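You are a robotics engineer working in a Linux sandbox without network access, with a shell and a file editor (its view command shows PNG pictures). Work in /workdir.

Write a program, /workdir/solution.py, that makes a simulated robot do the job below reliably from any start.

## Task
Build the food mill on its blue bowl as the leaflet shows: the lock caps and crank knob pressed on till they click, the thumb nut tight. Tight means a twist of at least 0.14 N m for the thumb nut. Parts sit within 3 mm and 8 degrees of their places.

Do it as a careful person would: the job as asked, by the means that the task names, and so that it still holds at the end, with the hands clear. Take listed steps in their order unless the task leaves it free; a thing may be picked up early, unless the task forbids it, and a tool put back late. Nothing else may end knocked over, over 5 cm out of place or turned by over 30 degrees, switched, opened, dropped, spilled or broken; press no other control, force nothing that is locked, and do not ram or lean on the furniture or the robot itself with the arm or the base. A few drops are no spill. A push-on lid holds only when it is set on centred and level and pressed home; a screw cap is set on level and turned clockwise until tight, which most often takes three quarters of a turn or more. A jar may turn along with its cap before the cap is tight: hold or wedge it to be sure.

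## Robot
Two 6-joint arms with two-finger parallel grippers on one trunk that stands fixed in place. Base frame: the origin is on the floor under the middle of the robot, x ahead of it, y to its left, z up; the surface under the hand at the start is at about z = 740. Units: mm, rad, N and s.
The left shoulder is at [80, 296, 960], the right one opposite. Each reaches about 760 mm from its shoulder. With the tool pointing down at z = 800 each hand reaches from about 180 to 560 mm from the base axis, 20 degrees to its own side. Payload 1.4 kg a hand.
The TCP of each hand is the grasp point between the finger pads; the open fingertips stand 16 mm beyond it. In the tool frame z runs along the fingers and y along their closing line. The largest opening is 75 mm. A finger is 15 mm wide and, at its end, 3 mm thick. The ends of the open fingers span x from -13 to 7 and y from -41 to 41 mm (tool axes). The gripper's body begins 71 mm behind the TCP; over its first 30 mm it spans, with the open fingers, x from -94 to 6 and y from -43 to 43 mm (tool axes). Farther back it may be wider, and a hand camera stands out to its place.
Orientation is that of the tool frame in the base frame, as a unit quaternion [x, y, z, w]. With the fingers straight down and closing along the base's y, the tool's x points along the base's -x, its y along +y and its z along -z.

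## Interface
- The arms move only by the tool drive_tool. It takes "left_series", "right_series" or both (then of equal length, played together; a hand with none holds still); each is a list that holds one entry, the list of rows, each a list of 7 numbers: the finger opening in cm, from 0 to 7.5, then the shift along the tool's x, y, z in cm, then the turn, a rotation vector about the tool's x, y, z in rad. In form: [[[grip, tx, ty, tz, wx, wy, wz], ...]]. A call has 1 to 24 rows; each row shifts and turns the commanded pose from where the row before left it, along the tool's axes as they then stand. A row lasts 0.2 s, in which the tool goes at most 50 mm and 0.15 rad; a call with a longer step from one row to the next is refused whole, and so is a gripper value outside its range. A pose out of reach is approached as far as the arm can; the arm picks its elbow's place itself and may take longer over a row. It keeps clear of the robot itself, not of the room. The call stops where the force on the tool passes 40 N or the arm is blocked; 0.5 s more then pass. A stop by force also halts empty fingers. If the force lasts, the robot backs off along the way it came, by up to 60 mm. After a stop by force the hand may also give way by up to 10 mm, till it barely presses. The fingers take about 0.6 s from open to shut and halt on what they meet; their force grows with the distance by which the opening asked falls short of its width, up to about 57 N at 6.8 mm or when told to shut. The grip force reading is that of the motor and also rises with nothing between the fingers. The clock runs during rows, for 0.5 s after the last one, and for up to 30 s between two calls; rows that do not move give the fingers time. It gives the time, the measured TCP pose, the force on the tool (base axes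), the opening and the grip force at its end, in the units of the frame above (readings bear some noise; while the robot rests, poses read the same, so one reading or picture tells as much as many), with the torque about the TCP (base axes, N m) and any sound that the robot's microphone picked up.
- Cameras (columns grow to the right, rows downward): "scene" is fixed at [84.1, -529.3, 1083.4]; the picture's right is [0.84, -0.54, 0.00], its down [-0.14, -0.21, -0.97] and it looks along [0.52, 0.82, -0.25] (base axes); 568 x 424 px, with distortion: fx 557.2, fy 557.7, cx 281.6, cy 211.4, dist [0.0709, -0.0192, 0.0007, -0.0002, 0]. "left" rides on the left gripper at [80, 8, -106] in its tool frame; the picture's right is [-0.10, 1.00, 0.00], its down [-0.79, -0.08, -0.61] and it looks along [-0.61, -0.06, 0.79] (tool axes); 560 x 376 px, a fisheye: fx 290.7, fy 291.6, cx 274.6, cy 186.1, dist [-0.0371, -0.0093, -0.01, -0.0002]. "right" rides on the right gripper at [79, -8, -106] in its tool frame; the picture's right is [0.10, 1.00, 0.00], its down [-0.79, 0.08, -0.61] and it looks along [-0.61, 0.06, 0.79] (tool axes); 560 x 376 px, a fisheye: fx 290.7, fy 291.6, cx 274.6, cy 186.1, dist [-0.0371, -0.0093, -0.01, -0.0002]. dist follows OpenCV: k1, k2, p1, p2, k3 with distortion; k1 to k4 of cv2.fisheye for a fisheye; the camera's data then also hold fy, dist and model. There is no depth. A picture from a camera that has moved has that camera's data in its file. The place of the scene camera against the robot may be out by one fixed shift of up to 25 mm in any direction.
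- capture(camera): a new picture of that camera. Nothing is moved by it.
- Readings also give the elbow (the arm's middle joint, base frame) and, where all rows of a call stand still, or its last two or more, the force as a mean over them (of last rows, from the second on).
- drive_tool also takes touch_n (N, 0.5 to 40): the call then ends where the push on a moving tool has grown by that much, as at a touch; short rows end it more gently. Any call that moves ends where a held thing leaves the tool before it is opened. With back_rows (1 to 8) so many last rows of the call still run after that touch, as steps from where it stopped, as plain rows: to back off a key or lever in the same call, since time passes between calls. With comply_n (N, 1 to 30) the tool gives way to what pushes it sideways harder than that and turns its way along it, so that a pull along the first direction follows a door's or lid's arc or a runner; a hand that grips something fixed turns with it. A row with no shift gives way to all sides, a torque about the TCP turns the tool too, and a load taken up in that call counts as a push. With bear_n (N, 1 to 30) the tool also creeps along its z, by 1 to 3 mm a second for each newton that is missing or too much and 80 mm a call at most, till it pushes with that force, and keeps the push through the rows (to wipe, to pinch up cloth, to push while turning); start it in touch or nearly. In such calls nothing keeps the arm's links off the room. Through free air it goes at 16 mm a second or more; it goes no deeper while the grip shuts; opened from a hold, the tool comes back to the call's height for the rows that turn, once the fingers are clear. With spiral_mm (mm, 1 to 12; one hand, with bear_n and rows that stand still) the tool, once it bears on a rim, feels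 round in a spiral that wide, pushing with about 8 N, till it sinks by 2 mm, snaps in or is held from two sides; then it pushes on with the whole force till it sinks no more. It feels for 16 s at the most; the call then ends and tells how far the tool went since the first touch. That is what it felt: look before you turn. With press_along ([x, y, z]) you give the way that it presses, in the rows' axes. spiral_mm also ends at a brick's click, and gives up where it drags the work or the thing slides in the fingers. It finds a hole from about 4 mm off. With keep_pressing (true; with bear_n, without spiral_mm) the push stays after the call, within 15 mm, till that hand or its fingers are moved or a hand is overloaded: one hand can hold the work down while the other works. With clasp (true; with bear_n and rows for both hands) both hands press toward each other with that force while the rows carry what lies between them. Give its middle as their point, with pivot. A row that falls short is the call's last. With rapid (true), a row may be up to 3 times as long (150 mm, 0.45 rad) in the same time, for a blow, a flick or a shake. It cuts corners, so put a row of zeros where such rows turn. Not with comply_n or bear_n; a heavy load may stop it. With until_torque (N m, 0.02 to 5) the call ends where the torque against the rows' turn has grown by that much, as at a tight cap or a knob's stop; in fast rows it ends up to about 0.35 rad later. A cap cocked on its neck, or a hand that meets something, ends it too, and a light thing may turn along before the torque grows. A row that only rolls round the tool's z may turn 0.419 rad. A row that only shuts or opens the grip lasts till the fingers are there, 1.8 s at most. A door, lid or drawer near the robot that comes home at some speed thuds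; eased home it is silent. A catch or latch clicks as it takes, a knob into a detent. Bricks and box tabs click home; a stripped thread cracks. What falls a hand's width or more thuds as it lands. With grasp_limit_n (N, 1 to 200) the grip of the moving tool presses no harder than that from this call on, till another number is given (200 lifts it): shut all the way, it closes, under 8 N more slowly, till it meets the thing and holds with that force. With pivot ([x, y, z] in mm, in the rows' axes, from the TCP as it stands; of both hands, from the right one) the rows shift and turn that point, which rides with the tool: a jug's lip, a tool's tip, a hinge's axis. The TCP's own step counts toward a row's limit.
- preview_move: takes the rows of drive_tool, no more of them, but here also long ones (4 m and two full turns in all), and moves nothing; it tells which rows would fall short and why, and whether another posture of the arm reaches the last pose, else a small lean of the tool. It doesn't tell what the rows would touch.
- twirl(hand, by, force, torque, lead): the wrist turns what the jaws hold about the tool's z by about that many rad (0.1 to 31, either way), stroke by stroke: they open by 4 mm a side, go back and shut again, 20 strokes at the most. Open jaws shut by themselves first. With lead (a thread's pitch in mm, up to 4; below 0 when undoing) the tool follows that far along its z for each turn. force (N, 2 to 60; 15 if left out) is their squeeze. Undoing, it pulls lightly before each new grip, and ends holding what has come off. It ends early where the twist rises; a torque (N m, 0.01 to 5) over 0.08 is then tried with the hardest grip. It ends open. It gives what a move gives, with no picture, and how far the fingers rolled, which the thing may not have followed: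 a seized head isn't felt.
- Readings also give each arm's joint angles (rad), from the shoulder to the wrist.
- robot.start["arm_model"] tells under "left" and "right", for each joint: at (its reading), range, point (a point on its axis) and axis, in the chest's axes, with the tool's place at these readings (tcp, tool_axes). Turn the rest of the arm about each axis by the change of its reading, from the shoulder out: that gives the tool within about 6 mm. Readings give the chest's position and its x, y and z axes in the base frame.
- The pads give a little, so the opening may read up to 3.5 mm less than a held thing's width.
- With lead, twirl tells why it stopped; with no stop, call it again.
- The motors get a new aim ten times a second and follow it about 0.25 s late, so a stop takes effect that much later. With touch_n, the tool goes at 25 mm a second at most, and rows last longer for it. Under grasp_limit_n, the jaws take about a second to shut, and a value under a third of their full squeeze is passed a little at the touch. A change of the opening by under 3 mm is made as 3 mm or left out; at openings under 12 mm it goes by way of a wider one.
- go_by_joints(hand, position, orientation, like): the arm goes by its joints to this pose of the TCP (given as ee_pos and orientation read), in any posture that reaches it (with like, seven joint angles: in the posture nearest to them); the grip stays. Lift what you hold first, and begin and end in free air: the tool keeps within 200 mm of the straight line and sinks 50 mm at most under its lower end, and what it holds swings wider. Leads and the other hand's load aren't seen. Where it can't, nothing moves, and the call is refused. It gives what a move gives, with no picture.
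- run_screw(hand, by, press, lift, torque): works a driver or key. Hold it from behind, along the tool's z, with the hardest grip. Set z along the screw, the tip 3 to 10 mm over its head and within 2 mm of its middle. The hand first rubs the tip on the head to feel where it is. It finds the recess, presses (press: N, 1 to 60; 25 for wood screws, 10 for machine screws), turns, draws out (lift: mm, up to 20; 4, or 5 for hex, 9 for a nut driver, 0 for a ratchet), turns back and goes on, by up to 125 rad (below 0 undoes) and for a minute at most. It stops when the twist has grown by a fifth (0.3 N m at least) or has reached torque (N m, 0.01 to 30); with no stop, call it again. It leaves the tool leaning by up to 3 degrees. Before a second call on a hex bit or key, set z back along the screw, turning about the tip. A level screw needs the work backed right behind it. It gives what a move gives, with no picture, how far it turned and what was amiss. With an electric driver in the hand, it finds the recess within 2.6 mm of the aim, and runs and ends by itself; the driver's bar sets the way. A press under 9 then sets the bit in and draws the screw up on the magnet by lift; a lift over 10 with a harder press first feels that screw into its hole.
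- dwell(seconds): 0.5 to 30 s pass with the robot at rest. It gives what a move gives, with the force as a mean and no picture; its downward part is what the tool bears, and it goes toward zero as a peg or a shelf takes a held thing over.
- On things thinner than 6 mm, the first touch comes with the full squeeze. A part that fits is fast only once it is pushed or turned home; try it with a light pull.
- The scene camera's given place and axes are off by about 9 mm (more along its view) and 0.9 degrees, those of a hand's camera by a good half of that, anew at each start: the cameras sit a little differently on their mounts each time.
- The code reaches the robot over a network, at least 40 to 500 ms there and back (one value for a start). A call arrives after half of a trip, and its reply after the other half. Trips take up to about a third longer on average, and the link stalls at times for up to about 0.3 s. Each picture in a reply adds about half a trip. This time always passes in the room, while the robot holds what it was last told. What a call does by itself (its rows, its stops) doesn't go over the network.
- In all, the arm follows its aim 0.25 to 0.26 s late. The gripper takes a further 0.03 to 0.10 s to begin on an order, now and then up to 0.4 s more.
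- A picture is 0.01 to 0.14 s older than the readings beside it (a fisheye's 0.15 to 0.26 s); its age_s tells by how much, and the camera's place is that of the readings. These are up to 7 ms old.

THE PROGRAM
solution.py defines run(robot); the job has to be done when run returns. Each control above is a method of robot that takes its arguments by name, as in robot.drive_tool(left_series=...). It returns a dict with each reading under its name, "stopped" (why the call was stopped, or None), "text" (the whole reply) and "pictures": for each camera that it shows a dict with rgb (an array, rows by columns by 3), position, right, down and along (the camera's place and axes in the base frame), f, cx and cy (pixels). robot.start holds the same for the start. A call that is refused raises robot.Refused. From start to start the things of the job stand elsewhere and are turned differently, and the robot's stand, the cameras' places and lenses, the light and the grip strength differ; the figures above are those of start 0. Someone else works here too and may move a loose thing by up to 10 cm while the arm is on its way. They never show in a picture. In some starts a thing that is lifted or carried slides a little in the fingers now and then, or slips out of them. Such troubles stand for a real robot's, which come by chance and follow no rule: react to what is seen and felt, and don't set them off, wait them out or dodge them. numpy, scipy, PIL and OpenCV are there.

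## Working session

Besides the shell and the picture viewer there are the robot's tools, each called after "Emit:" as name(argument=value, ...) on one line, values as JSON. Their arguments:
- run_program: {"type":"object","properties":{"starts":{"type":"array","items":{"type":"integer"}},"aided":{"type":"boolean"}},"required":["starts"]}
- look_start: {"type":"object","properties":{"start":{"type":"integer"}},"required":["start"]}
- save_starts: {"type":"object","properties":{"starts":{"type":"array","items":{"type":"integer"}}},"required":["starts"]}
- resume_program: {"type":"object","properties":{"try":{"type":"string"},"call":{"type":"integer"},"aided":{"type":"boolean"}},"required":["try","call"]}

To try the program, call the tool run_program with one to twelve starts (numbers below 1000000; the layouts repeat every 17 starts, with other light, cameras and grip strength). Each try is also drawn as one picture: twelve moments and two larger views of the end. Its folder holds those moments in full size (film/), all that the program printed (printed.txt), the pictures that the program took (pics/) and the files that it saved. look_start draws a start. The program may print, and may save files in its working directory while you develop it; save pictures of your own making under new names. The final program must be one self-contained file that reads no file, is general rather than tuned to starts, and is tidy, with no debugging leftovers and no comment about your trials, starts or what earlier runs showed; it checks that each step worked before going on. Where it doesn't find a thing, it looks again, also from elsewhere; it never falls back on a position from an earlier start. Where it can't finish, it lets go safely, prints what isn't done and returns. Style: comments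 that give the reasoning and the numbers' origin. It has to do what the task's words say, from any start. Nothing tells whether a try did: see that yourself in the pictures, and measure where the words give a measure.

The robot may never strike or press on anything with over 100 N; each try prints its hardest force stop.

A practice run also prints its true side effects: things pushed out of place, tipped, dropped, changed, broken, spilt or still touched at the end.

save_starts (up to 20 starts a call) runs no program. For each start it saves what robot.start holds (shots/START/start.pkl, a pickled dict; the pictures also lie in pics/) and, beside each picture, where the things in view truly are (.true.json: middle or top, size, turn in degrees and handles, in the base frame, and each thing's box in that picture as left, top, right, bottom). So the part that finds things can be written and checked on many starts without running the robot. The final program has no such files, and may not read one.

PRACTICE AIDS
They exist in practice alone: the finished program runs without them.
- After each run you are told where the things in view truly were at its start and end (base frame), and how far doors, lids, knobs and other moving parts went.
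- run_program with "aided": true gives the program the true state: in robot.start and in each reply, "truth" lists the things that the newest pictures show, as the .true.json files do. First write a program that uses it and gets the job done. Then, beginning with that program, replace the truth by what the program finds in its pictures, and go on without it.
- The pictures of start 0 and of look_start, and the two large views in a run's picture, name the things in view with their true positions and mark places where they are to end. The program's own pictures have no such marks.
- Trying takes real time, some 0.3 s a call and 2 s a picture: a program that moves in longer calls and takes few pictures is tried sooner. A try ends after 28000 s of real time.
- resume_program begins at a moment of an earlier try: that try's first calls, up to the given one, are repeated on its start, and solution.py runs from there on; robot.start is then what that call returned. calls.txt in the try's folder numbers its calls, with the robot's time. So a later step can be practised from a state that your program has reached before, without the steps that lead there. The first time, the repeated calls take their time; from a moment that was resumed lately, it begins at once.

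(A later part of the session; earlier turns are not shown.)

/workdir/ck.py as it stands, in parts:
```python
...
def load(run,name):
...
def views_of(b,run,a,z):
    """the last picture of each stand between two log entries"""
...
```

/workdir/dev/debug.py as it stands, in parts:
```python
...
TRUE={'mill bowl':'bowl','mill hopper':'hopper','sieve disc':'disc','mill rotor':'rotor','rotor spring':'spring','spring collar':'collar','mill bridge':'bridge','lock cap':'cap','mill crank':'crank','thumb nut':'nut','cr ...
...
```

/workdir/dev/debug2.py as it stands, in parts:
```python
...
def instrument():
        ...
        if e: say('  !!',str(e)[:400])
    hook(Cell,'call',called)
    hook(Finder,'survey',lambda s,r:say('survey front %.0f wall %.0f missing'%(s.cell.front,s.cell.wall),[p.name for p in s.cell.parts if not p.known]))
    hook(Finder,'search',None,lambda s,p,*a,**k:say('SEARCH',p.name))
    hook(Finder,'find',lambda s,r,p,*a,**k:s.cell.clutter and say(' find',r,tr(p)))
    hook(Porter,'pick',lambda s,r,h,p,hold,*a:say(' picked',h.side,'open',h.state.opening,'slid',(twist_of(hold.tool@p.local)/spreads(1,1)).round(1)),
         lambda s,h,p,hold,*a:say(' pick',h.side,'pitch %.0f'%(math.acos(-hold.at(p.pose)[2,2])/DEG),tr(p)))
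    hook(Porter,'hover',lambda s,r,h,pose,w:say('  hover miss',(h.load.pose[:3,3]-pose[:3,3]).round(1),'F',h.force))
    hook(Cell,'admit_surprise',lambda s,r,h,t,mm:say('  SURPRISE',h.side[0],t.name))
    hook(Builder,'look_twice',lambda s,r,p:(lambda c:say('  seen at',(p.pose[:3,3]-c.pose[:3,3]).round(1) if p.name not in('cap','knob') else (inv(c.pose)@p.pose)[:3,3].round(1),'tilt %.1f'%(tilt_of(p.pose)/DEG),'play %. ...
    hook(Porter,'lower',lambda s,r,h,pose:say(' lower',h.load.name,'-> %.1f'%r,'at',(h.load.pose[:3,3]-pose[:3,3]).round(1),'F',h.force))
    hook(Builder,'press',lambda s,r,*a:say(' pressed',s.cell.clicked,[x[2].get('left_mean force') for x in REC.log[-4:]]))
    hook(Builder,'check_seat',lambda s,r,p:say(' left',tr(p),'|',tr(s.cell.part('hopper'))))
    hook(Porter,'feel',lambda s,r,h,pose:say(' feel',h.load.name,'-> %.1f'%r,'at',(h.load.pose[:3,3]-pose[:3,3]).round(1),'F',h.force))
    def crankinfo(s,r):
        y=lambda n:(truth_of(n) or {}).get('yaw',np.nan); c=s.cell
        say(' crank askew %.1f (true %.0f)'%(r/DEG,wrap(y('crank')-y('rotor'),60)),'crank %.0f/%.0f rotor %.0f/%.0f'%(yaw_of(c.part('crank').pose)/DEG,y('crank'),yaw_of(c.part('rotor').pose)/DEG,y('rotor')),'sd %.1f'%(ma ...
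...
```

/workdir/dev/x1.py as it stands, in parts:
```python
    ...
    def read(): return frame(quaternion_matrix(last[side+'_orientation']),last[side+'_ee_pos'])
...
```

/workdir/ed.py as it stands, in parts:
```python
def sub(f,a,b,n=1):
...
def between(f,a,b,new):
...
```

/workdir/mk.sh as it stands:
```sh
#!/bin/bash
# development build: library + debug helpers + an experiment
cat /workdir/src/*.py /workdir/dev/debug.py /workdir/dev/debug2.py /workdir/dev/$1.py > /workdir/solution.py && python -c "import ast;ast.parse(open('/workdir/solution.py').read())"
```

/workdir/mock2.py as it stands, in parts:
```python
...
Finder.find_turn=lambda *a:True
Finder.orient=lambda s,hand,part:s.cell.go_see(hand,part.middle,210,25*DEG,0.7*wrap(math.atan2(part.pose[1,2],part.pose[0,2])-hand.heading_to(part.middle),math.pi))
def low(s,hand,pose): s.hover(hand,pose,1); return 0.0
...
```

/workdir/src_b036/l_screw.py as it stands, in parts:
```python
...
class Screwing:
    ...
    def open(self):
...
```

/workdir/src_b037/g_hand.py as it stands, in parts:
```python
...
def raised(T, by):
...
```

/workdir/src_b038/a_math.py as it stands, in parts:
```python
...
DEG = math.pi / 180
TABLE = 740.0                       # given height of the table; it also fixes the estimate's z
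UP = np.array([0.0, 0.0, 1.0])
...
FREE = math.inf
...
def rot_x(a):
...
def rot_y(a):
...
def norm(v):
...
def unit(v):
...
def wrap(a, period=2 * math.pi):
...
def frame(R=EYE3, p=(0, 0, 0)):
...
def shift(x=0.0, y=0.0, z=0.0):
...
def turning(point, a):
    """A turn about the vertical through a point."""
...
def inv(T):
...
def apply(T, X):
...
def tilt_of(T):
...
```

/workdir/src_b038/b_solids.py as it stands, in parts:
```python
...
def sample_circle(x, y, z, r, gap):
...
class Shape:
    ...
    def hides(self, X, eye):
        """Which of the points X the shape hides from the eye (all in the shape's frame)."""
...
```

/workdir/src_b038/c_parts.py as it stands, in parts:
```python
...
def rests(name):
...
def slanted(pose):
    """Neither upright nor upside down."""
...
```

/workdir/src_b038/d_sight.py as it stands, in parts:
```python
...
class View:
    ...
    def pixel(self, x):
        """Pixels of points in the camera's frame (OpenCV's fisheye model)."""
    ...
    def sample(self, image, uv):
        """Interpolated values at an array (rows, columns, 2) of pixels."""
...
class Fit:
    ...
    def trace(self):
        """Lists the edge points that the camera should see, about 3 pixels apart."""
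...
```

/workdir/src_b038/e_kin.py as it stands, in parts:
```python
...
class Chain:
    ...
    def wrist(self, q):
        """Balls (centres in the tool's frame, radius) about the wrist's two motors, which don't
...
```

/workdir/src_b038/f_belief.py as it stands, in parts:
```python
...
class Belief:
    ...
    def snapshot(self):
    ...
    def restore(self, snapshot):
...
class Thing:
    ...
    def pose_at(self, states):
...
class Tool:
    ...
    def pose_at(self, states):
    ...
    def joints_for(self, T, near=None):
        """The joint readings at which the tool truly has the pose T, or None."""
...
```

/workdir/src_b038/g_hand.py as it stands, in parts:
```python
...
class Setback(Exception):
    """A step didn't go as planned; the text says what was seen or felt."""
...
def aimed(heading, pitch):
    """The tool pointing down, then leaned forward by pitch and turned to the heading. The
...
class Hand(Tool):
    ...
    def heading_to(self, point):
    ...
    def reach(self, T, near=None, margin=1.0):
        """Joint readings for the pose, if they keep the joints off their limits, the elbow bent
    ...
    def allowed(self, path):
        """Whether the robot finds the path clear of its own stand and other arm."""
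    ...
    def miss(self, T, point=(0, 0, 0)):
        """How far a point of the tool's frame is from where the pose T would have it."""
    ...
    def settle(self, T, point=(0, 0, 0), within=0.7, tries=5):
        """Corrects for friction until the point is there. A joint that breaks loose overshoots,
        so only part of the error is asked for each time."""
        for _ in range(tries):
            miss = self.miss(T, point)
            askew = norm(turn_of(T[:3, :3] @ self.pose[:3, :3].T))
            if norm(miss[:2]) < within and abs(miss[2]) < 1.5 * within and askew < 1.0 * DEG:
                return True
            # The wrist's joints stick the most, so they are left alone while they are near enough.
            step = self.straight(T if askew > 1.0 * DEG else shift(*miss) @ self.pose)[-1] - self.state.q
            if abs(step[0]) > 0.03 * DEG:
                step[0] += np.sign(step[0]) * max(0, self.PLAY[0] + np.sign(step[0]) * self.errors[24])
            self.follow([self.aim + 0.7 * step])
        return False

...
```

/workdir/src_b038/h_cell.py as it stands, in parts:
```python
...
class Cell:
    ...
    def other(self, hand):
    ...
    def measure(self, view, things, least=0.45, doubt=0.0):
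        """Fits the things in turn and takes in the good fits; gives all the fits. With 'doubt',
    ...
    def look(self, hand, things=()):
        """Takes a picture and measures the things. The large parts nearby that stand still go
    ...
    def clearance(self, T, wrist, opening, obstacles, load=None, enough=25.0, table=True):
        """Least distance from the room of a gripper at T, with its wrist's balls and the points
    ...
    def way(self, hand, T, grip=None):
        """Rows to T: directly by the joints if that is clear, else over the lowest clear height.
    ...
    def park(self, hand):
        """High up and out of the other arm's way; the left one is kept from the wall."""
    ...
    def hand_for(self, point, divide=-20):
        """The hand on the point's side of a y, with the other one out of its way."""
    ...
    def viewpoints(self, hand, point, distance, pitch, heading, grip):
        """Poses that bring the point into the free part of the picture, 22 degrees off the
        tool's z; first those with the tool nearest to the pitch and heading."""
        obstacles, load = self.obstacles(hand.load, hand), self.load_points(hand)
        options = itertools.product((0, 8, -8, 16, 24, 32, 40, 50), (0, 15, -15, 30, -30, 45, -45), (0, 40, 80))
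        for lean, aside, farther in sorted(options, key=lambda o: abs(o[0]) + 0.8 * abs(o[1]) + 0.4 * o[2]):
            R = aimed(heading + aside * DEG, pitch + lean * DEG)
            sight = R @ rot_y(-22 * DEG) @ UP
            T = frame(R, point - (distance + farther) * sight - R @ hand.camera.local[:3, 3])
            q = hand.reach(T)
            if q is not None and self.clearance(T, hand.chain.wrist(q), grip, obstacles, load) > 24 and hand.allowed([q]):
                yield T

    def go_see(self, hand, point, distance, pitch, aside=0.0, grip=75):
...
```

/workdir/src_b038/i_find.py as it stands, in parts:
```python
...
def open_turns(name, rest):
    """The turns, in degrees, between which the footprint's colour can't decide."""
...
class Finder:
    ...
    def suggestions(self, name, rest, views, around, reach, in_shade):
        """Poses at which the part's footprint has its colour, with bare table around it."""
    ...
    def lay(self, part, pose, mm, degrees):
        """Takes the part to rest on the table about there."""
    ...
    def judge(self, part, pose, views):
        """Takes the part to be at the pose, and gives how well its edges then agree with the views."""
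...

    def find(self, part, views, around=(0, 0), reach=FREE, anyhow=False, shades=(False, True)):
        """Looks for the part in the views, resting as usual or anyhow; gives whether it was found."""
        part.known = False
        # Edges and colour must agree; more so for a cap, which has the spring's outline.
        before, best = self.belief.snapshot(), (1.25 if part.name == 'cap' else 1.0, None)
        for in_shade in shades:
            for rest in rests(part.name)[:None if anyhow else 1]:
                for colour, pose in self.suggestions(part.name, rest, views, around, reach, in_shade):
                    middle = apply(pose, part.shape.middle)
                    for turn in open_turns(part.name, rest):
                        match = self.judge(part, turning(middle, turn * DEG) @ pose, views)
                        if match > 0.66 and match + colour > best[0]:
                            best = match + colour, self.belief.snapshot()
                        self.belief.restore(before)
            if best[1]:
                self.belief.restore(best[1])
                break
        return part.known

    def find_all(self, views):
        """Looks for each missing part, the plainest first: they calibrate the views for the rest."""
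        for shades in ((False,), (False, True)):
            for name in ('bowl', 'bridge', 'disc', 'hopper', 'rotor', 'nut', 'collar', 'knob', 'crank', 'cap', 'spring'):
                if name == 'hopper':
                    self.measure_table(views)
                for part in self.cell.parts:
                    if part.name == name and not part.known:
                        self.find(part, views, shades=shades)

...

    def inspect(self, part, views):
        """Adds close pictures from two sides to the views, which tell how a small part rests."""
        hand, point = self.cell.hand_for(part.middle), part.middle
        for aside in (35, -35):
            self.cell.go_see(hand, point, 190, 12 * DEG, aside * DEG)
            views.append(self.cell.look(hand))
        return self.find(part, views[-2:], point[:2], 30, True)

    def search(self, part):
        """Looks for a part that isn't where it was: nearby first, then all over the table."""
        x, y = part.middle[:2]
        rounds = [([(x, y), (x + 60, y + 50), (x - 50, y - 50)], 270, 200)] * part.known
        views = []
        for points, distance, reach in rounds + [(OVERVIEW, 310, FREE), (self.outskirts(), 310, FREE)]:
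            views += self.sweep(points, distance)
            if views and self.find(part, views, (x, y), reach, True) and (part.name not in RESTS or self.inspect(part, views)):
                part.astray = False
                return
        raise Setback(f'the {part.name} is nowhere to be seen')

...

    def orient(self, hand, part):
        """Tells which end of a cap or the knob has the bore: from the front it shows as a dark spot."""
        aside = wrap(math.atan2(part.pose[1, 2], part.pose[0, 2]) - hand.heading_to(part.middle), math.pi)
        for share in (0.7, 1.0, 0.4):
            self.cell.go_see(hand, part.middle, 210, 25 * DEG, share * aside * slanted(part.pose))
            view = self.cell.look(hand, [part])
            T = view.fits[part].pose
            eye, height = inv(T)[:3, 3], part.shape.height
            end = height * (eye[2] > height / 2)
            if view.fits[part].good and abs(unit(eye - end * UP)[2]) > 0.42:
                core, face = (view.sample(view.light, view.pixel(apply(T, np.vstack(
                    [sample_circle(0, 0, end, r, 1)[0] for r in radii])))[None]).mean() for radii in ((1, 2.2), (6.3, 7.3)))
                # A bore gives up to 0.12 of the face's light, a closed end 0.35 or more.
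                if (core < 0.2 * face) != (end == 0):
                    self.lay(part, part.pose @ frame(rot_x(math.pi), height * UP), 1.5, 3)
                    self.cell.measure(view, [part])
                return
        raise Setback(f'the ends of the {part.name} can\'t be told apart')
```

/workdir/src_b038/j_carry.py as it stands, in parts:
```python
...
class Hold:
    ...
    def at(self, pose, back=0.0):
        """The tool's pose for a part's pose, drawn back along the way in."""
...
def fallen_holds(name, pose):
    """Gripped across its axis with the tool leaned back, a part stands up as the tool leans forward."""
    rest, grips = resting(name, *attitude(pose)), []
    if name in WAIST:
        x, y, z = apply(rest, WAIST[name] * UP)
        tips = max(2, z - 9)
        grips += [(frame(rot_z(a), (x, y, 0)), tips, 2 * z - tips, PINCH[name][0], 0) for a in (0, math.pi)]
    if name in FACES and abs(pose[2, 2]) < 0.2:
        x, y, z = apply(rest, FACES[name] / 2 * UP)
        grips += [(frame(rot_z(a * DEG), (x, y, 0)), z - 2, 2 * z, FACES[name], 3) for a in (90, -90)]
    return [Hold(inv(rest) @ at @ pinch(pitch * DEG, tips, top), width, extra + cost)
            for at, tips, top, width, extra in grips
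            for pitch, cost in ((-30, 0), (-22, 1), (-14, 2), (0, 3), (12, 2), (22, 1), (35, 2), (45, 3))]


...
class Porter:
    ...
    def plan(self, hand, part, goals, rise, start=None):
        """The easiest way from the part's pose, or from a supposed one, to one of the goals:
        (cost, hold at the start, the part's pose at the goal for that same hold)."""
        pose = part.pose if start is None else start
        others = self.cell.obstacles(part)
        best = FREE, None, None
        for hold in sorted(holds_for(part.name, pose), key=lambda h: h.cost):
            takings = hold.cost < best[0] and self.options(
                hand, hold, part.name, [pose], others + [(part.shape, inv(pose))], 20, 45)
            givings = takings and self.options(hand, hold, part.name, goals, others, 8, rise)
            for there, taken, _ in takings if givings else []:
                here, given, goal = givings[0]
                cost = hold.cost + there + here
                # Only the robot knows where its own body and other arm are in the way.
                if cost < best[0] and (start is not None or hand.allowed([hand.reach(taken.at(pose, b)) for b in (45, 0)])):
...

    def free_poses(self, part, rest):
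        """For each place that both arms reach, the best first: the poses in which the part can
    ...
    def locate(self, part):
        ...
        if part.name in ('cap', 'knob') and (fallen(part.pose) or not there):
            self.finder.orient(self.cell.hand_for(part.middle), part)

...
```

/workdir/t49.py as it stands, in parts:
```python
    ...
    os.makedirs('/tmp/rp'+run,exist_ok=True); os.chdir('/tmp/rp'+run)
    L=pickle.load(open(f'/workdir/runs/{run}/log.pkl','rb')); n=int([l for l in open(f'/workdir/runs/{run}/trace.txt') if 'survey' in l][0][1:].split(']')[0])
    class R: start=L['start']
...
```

View /workdir/v/b.png

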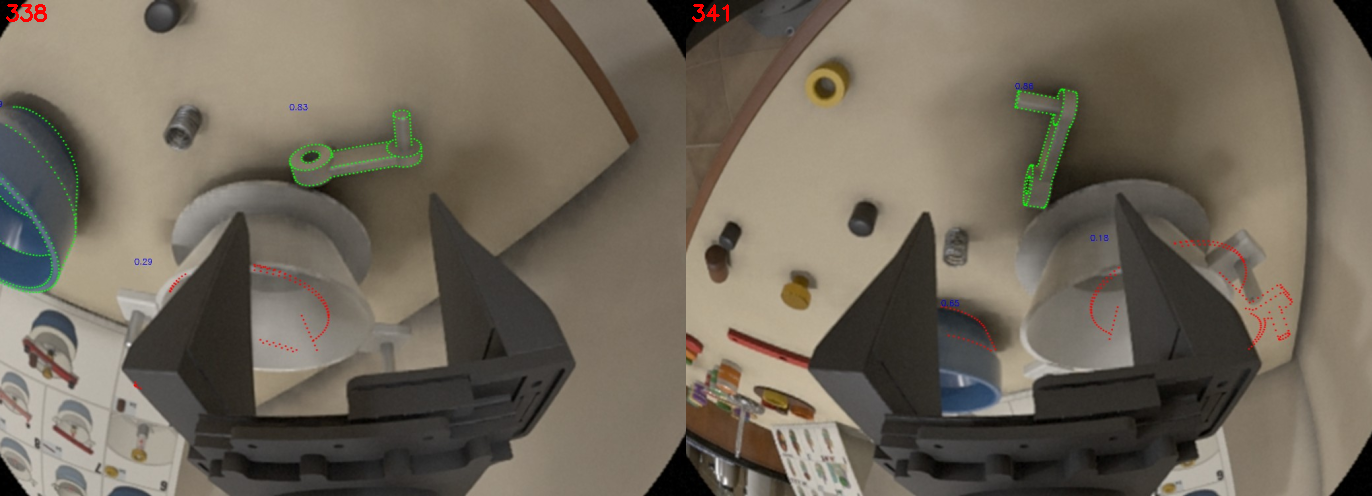

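```bash
cd /workdir && cat ed.py && cat > e4.py <<'EOF'
from ed import *
f='src/i_find.py'
between(f,"    def find(self, part, views,","    def find_all(",'''    def guesses(self, part, views, around, reach, anyhow, in_shade):
        """Poses that the colours suggest for the part, resting as usual or anyhow, with their scores."""
        return [(colour, turning(apply(pose, part.shape.middle), turn * DEG) @ pose)
                for rest in rests(part.name)[:None if anyhow else 1]
                for colour, pose in self.suggestions(part.name, rest, views, around, reach, in_shade)
                for turn in open_turns(part.name, rest)]

    def choose(self, part, views, guesses, least_match, least_sum):
        """Takes the guess that is best by its score and its edges together; gives whether one would do."""
        before, best = self.belief.snapshot(), (least_sum, None)
        for score, pose in guesses:
            match = self.judge(part, pose, views)
            if match > least_match and match + score > best[0]:
                best = match + score, self.belief.snapshot()
            self.belief.restore(before)
        self.belief.restore(best[1] or before)
        return part.known

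    def find(self, part, views, around=(0, 0), reach=FREE, anyhow=False, shades=(False, True)):
        """Looks for the part in the views; gives whether it was found. Edges and colour must
        agree; more so for a cap, which has the spring's outline."""
        part.known = False
        return any(self.choose(part, views, self.guesses(part, views, around, reach, anyhow, in_shade),
                               0.66, 1.25 if part.name == 'cap' else 1.0) for in_shade in shades)

''')
between(f,"    def inspect(self, part, views):","    def search(",'''    def inspect(self, part, views):
        """Adds close pictures from two sides to the views; they tell how a small part rests. The
        gripper's shadow spoils the colours there, so the edges alone decide."""
        hand, point, first = self.cell.hand_for(part.middle), part.middle, part.pose
        for aside in (35, -35):
            self.cell.go_see(hand, point, 190, 12 * DEG, aside * DEG)
            views.append(self.cell.look(hand))
        part.known = False
        poses = [first] + [pose for _, pose in self.guesses(part, views[-2:], point[:2], 30, True, True)]
        if part.name not in ('bridge', 'crank'):
            poses += [turning(point, turn * DEG) @ shift(*point[:2], TABLE) @ rest
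                      for rest in rests(part.name) for turn in open_turns(part.name, rest)]
        return self.choose(part, views[-2:], [(0, pose) for pose in poses], 0.58, 0)

''')
between(f,"    def orient(self, hand, part):","\n\n\nXXXX" if False else "        raise Setback(f'the ends of the",'''    def orient(self, part):
        """Tells which end of a cap or the knob has the bore: from the front it shows as a dark spot."""
        cell = self.cell
        nearer = cell.hand_for(part.middle)
        for hand, share in itertools.product((nearer, cell.other(nearer)), (0.7, 1.0, 0.4)):
            aside = wrap(math.atan2(part.pose[1, 2], part.pose[0, 2]) - hand.heading_to(part.middle), math.pi)
            cell.park(cell.other(hand))
            cell.go_see(hand, part.middle, 210, 25 * DEG, share * aside * slanted(part.pose))
            view = cell.look(hand, [part])
            T = view.fits[part].pose
            eye, height = inv(T)[:3, 3], part.shape.height
            end = height * (eye[2] > height / 2)
            if view.fits[part].good and view.fits[part].seen > 0.6 and abs(unit(eye - end * UP)[2]) > 0.42:
                core, face = (view.sample(view.light, view.pixel(apply(T, np.vstack(
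                    [sample_circle(0, 0, end, r, 1)[0] for r in radii])))[None]).mean() for radii in ((1, 2.2), (6.3, 7.3)))
                # A bore gives up to 0.12 of the face's light, a closed end 0.35 or more.
                if (core < 0.2 * face) != (end == 0):
                    self.lay(part, part.pose @ frame(rot_x(math.pi), height * UP), 1.5, 3)
                    cell.measure(view, [part])
                return
''')
f='src/j_carry.py'
sub(f,"self.finder.orient(self.cell.hand_for(part.middle), part)","self.finder.orient(part)")
sub(f,"tips = max(2, z - 9)","tips = max(3, z - 8)")
between(f,"            for there, taken, _ in takings if givings else []:","    def free_poses(",'''            if givings and hold.cost + takings[0][0] + givings[0][0] < best[0]:
                ends = [next((o for o in options if start is not None or self.clear_of_robot(hand, *o[1:])), (FREE, None, None))
                        for options in (takings, givings)]
                (there, taken, _), (here, given, goal) = ends
                if hold.cost + there + here < best[0]:
                    best = hold.cost + there + here, taken, given.at(goal) @ inv(taken.tool)
        return best

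    def clear_of_robot(self, hand, hold, pose):
        """Only the robot knows where its own body and other arm are in the way. Corrections need
        about 8 mm more."""
        inward = 8 * unit((hand.chain.foot - pose[:3, 3]) * (1, 1, 0))
        path = [hand.joints_for(T) for T in (hold.at(pose, 45), hold.at(pose), shift(*inward) @ hold.at(pose))]
        return hand.allowed([q for q in path if q is not None])

''')
f='src/g_hand.py'
sub(f,'''        so only part of the error is asked for each time."""
        for _ in range(tries):
''','''        so only part of the error is asked for each time. It doesn't push on into what it bears on."""
        for _ in range(tries):
            if self.force[2] > 8:
                T = raised(T, max(0, 1 - self.miss(T, point)[2]))
''')
f='src/h_cell.py'
between(f,"        options = itertools.product((0, 8, -8","            q = hand.reach(T)\n            if q is not None and self.clearance(T, hand.chain.wrist(q), grip",'''        poses, costs = [], []
        for lean, aside, farther in itertools.product((0, 8, -8, 16, 24, 32, 40, 50), (0, 15, -15, 30, -30, 45, -45), (0, 40, 80)):
            R = aimed(heading + aside * DEG, pitch + lean * DEG)
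            poses.append(frame(R, point - (distance + farther) * R @ rot_y(-22 * DEG) @ UP - R @ hand.camera.local[:3, 3]))
            costs.append(abs(lean) + 0.8 * abs(aside) + 0.4 * farther)
        eyes = np.array([apply(T, hand.camera.local[:3, 3]) for T in poses])
        for part in self.parts:
            if part.known and part.shape.height > 35 and TABLE < point[2] < TABLE + 20:
                costs += 60 * part.shape.hides(apply(inv(part.pose), eyes), apply(inv(part.pose), point)) + np.zeros(1)
        for T in (poses[i] for i in np.argsort(costs, kind='stable')):
''')
sub(f,"costs += 60 * part.shape.hides(apply(inv(part.pose), eyes), apply(inv(part.pose), point)) + np.zeros(1)","costs = costs + 60 * part.shape.hides(apply(inv(part.pose), eyes), apply(inv(part.pose), point))")
sub(f,"first those with the tool nearest to the pitch and heading.","first those with the tool nearest to the pitch and heading, and nothing tall in the way.")
EOF
python e4.py && sed -n '/def viewpoints/,/def go_see/p' src/h_cell.py && sed -n '/def orient/,$p' src/i_find.py | tail -5; sed -i 's/^Finder.orient=lambda s,hand,part:s.cell.go_see(hand,part.middle,210,25\*DEG,0.7\*wrap(math.atan2(part.pose\[1,2\],part.pose\[0,2\])-hand.heading_to(part.middle),math.pi))/Finder.orient=lambda s,part:(lambda hand:s.cell.go_see(hand,part.middle,210,25*DEG,0.7*wrap(math.atan2(part.pose[1,2],part.pose[0,2])-hand.heading_to(part.middle),math.pi)))(s.cell.hand_for(part.middle))/' mock2.py; grep -n "Finder.orient" mock2.py | cut -c1-80; cat lib.py
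```

```text
def sub(f,a,b,n=1):
    p='/workdir/'+(f if '/' in f else 'src/'+f); s=open(p).read(); assert s.count(a)==n,(f,a,s.count(a)); open(p,'w').write(s.replace(a,b))
def between(f,a,b,new):
    p='/workdir/'+(f if '/' in f else 'src/'+f); s=open(p).read(); assert s.count(a)==1,(f,a,s.count(a)); i=s.index(a); j=s.index(b,i+1) if b else len(s); open(p,'w').write(s[:i]+new+s[j:])
    def viewpoints(self, hand, point, distance, pitch, heading, grip):
        """Poses that bring the point into the free part of the picture, 22 degrees off the
        tool's z; first those with the tool nearest to the pitch and heading, and nothing tall in the way."""
        obstacles, load = self.obstacles(hand.load, hand), self.load_points(hand)
        poses, costs = [], []
        for lean, aside, farther in itertools.product((0, 8, -8, 16, 24, 32, 40, 50), (0, 15, -15, 30, -30, 45, -45), (0, 40, 80)):
            R = aimed(heading + aside * DEG, pitch + lean * DEG)
            poses.append(frame(R, point - (distance + farther) * R @ rot_y(-22 * DEG) @ UP - R @ hand.camera.local[:3, 3]))
            costs.append(abs(lean) + 0.8 * abs(aside) + 0.4 * farther)
        eyes = np.array([apply(T, hand.camera.local[:3, 3]) for T in poses])
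        for part in self.parts:
            if part.known and part.shape.height > 35 and TABLE < point[2] < TABLE + 20:
                costs = costs + 60 * part.shape.hides(apply(inv(part.pose), eyes), apply(inv(part.pose), point))
        for T in (poses[i] for i in np.argsort(costs, kind='stable')):
            q = hand.reach(T)
            if q is not None and self.clearance(T, hand.chain.wrist(q), grip, obstacles, load) > 24 and hand.allowed([q]):
                yield T

    def go_see(self, hand, point, distance, pitch, aside=0.0, grip=75):
                    cell.measure(view, [part])
                return
        raise Setback(f'the ends of the {part.name} can\'t be told apart')


26:Finder.orient=lambda s,part:(lambda hand:s.cell.go_see(hand,part.middle,210,2
import os; os.environ["OMP_NUM_THREADS"]=os.environ["OPENBLAS_NUM_THREADS"]="1"
import glob
for _f in sorted(glob.glob('/workdir/src/*.py'))+['/workdir/dev/debug.py']: exec(compile(open(_f).read(),_f,'exec'))
```

```bash
cd /workdir && cat > t80.py <<'EOF'
# inspect(), offline, on the close-ups of a drop experiment
from ck import *
import re
for run in sys.argv[1:]:
    lines=open(f'runs/{run}/trace.txt').read().split('\n'); ck=None
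    ix=lambda l:int(l[1:l.index(']')])
    for i,l in enumerate(lines):
        if 'CHECKPOINT drop' in l: ck=l.split()[2]
        if 'SEARCH' in l: a=ix(l)
        m=re.search(r'find True (\w+) est \[(.*?)\] y(\S+) t(\S+) z(\S+)',l)
        if not(m and ck): continue
        rest=[x for x in lines[i+1:i+7] if 'SURPRISE' not in x and 'tight' not in x]
        if not('look' in rest[0] and 'look' in rest[1] and 'find' in rest[2]): continue
        b=load(run,ck+'.'); p=b.cell.parts[int(ck[4:])]
        if p.name!=m[1]: continue
        V=views_of(b,run,a,ix(l)); C=views_of(b,run,ix(l),ix(rest[2])); t0=time.time()
        xy=np.array(m[2].split(),float)[:2]
        if not b.finder.find(p,V,xy,25,True): print(run,ix(l),p.name,'far miss'); continue
        far=tilt_of(p.pose)/DEG; it=iter(C)
        b.cell.hand_for=lambda *a:None; b.cell.go_see=lambda *a:None
        def look(h):
            v=next(it); b.cell.measure(v,[q for q in b.cell.parts if q.known and q.shape.radius>30 and norm(q.middle-v.hand.camera.pose_at(v.states)[:3,3])<400],.55,4.); return v
        b.cell.look=look; J=[]; j=b.finder.judge
        b.finder.judge=lambda part,pose,views:(J.append((round(tilt_of(pose)/DEG),j(part,pose,views))),J[-1][1])[1]
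        ok=b.finder.inspect(p,[])
        t=min([t for v in C+V for t in v.truth if TRUE.get(t['name'])==p.name],key=lambda t:norm(t['centre'][:2]-xy))
        good=ok and abs(wrap(tilt_of(p.pose)/DEG-t['tilt'],180))<8 and norm(p.middle-t['centre'])<10
        print('  ' if good else 'XX',run[-2:],ix(l),p.name,'far t%.0f'%far,ok,'t%.0f'%(tilt_of(p.pose)/DEG),'true',t['tilt'],'d %.0f'%norm(p.middle-t['centre']),{k:round(max(m for kk,m in J if kk==k),2) for k in {k for k,_ in J}},'%.0fs'%(time.time()-t0),flush=True)
EOF
(timeout 570 python t80.py 039_start17 039_start18 039_start22 > m1.txt 2>&1 & timeout 570 python t80.py 039_start21 039_start24 039_start28 > m2.txt 2>&1; wait); cat m1.txt m2.txt
```

```text
   17 45 nut far t180 True t180 true 180 d 1 {0: 0.55, 65: 0.52, 90: 0.5, 180: 0.66} 6s
   17 120 nut far t180 True t180 true 180 d 2 {0: 0.54, 65: 0.57, 90: 0.51, 180: 0.68} 7s
   17 158 nut far t65 True t65 true 66 d 2 {0: 0.63, 65: 0.71, 90: 0.53, 180: 0.52} 6s
   17 198 nut far t0 True t0 true 0 d 1 {0: 0.78, 65: 0.57, 90: 0.48, 180: 0.43} 6s
   17 231 collar far t90 True t90 true 90 d 2 {0: 0.52, 90: 0.74} 2s
   17 263 collar far t90 True t90 true 90 d 2 {0: 0.52, 90: 0.72} 2s
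   17 295 collar far t90 True t90 true 90 d 1 {0: 0.47, 90: 0.7} 2s
   17 333 collar far t0 True t0 true 0 d 1 {0: 0.82, 90: 0.51} 2s
   17 362 cap far t90 True t90 true 90 d 1 {0: 0.53, 90: 0.81} 2s
   17 409 cap far t0 True t0 true 0 d 1 {0: 0.73, 90: 0.53} 2s
   17 446 knob far t0 True t0 true 0 d 2 {0: 0.68, 90: 0.35} 2s
039_start17 483 spring far miss
   17 510 spring far t0 True t0 true 0 d 5 {0: 0.78, 90: 0.59} 4s
   18 49 cap far t0 True t0 true 0 d 2 {0: 0.72, 90: 0.6} 2s
   18 84 bridge far t0 True t0 true 0 d 3 {0: 0.86, 90: 0.5} 6s
   18 122 bridge far t0 True t0 true 0 d 2 {0: 0.85, 90: 0.54} 6s
   18 163 bridge far t0 True t0 true 0 d 3 {0: 0.85, 90: 0.49} 6s
   18 226 cap far t90 True t90 true 89 d 4 {0: 0.59, 90: 0.79} 2s
   18 254 cap far t90 True t90 true 89 d 4 {0: 0.6, 90: 0.79} 2s
   18 284 cap far t90 True t90 true 89 d 4 {0: 0.59, 90: 0.83} 2s
   18 340 knob far t90 True t90 true 90 d 5 {0: 0.47, 90: 0.79} 2s
   18 403 nut far t65 True t65 true 65 d 4 {0: 0.46, 65: 0.73, 90: 0.48, 180: 0.52} 5s
   18 438 nut far t0 True t0 true 0 d 5 {0: 0.8, 65: 0.55, 90: 0.48, 180: 0.45} 5s
   22 49 cap far t90 True t90 true 89 d 1 {0: 0.57, 90: 0.84} 2s
   22 90 cap far t0 True t0 true 0 d 1 {0: 0.76, 90: 0.62} 2s
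   22 128 knob far t90 True t90 true 90 d 3 {0: 0.42, 90: 0.7} 2s
   22 190 spring far t0 True t0 true 0 d 1 {0: 0.7, 90: 0.67} 2s
   22 224 cap far t0 True t0 true 0 d 2 {0: 0.74, 90: 0.6} 2s
   22 261 nut far t0 True t0 true 0 d 3 {0: 0.75, 65: 0.57, 90: 0.46, 180: 0.42} 6s
   21 47 cap far t90 True t90 true 90 d 4 {0: 0.61, 90: 0.74} 2s
   21 95 cap far t0 True t0 true 0 d 1 {0: 0.69, 90: 0.57} 2s
   21 120 cap far t0 True t0 true 0 d 1 {0: 0.69, 90: 0.61} 4s
XX 21 141 cap far t90 False t90 true 0 d 145 {0: 0.44, 90: 0.5} 4s
   21 176 cap far t0 True t0 true 0 d 2 {0: 0.73, 90: 0.57} 3s
   21 208 crank far t0 True t0 true 0 d 3 {0: 0.77, 90: 0.44} 5s
   21 240 nut far t65 True t65 true 65 d 2 {0: 0.52, 65: 0.72, 90: 0.54, 180: 0.48} 5s
   21 274 nut far t0 True t0 true 0 d 2 {0: 0.74, 65: 0.63, 90: 0.48, 180: 0.44} 6s
   21 305 collar far t0 True t0 true 0 d 2 {0: 0.83, 90: 0.57} 2s
   21 339 spring far t90 True t90 true 90 d 2 {0: 0.58, 90: 0.77} 2s
   21 378 spring far t0 True t0 true 0 d 1 {0: 0.69, 90: 0.59} 2s
   24 53 collar far t0 True t0 true 180 d 2 {0: 0.84, 90: 0.58} 2s
   24 104 cap far t90 True t90 true 88 d 2 {0: 0.56, 90: 0.81} 2s
   24 180 cap far t0 True t0 true 0 d 3 {0: 0.74, 90: 0.59} 2s
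   24 226 knob far t90 True t90 true 88 d 4 {0: 0.38, 90: 0.75} 2s
   24 267 crank far t0 True t0 true 0 d 4 {0: 0.74, 90: 0.44} 5s
   28 47 cap far t0 True t0 true 0 d 2 {0: 0.65, 90: 0.57} 2s
   28 115 cap far t0 True t0 true 0 d 3 {0: 0.67, 90: 0.57} 3s
   28 133 cap far t0 True t0 true 0 d 2 {0: 0.68, 90: 0.52} 4s
   28 167 cap far t0 True t0 true 0 d 3 {0: 0.69, 90: 0.63} 3s
   28 188 cap far t0 True t0 true 0 d 2 {0: 0.67, 90: 0.59} 4s
   28 227 nut far t0 True t0 true 0 d 3 {0: 0.84, 65: 0.6, 90: 0.49, 180: 0.46} 6s
   28 259 cap far t0 True t0 true 0 d 2 {0: 0.74, 90: 0.62} 2s
XX 28 314 crank far t90 False t90 true 90 d 327 {0: 0.45, 90: 0.49} 6s
   28 334 crank far t90 True t90 true 90 d 2 {0: 0.42, 90: 0.77} 7s
XX 28 371 crank far t90 False t90 true 90 d 327 {0: 0.39, 90: 0.49} 5s
   28 390 crank far t90 True t90 true 90 d 2 {0: 0.45, 90: 0.69} 7s
XX 28 424 crank far t90 False t90 true 90 d 327 {0: 0.47, 90: 0.48} 5s
   28 445 crank far t90 True t90 true 90 d 2 {0: 0.44, 90: 0.77} 6s
   28 488 bridge far t0 True t0 true 5 d 3 {0: 0.79, 90: 0.32} 5s
```

```bash
cd /workdir && sed -i 's/for options in (takings, givings)\]/for choices in (takings, givings)]/; s/next((o for o in options if start/next((o for o in choices if start/' src/j_carry.py && (timeout 550 python mock2.py 037_start58 037_start62  > m1.txt 2>&1 &  timeout 550 python mock2.py 037_start66 037_start69 > m2.txt 2>&1; wait); cat m1.txt m2.txt | cut -c1-260; ./mk.sh full
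```

```text
037_start58 L7 40s 2045 hop30 disR22 dis22 rot22 spr22 col22 bri22 cap28 cap22 cra22 nut22 swing -70 70 p14 nut22 turn 165 kno22 kno14
037_start62 L11 40s 2180 hop30 disR34 dis22 rot40 spr22 col22 briR22 bri22 (l 0.77) cap34 cap22 cra22 nut22 swing -50 50 p18 nut22 turn 165 kno22 kno0
037_start66 L15 35s 1886 hop30 dis28 rot40 spr22 col22 bri34 cap28 cap22 cra22 nut22 swing -70 70 p14 kno12 kno14
037_start69 L1 48s 2281 hop30 disR40 dis22 rot40 spr22 col22 briR22 bri40 cap34 cap22 cra22 cra34 nut22 swing -70 70 p18 kno22 kno30
```

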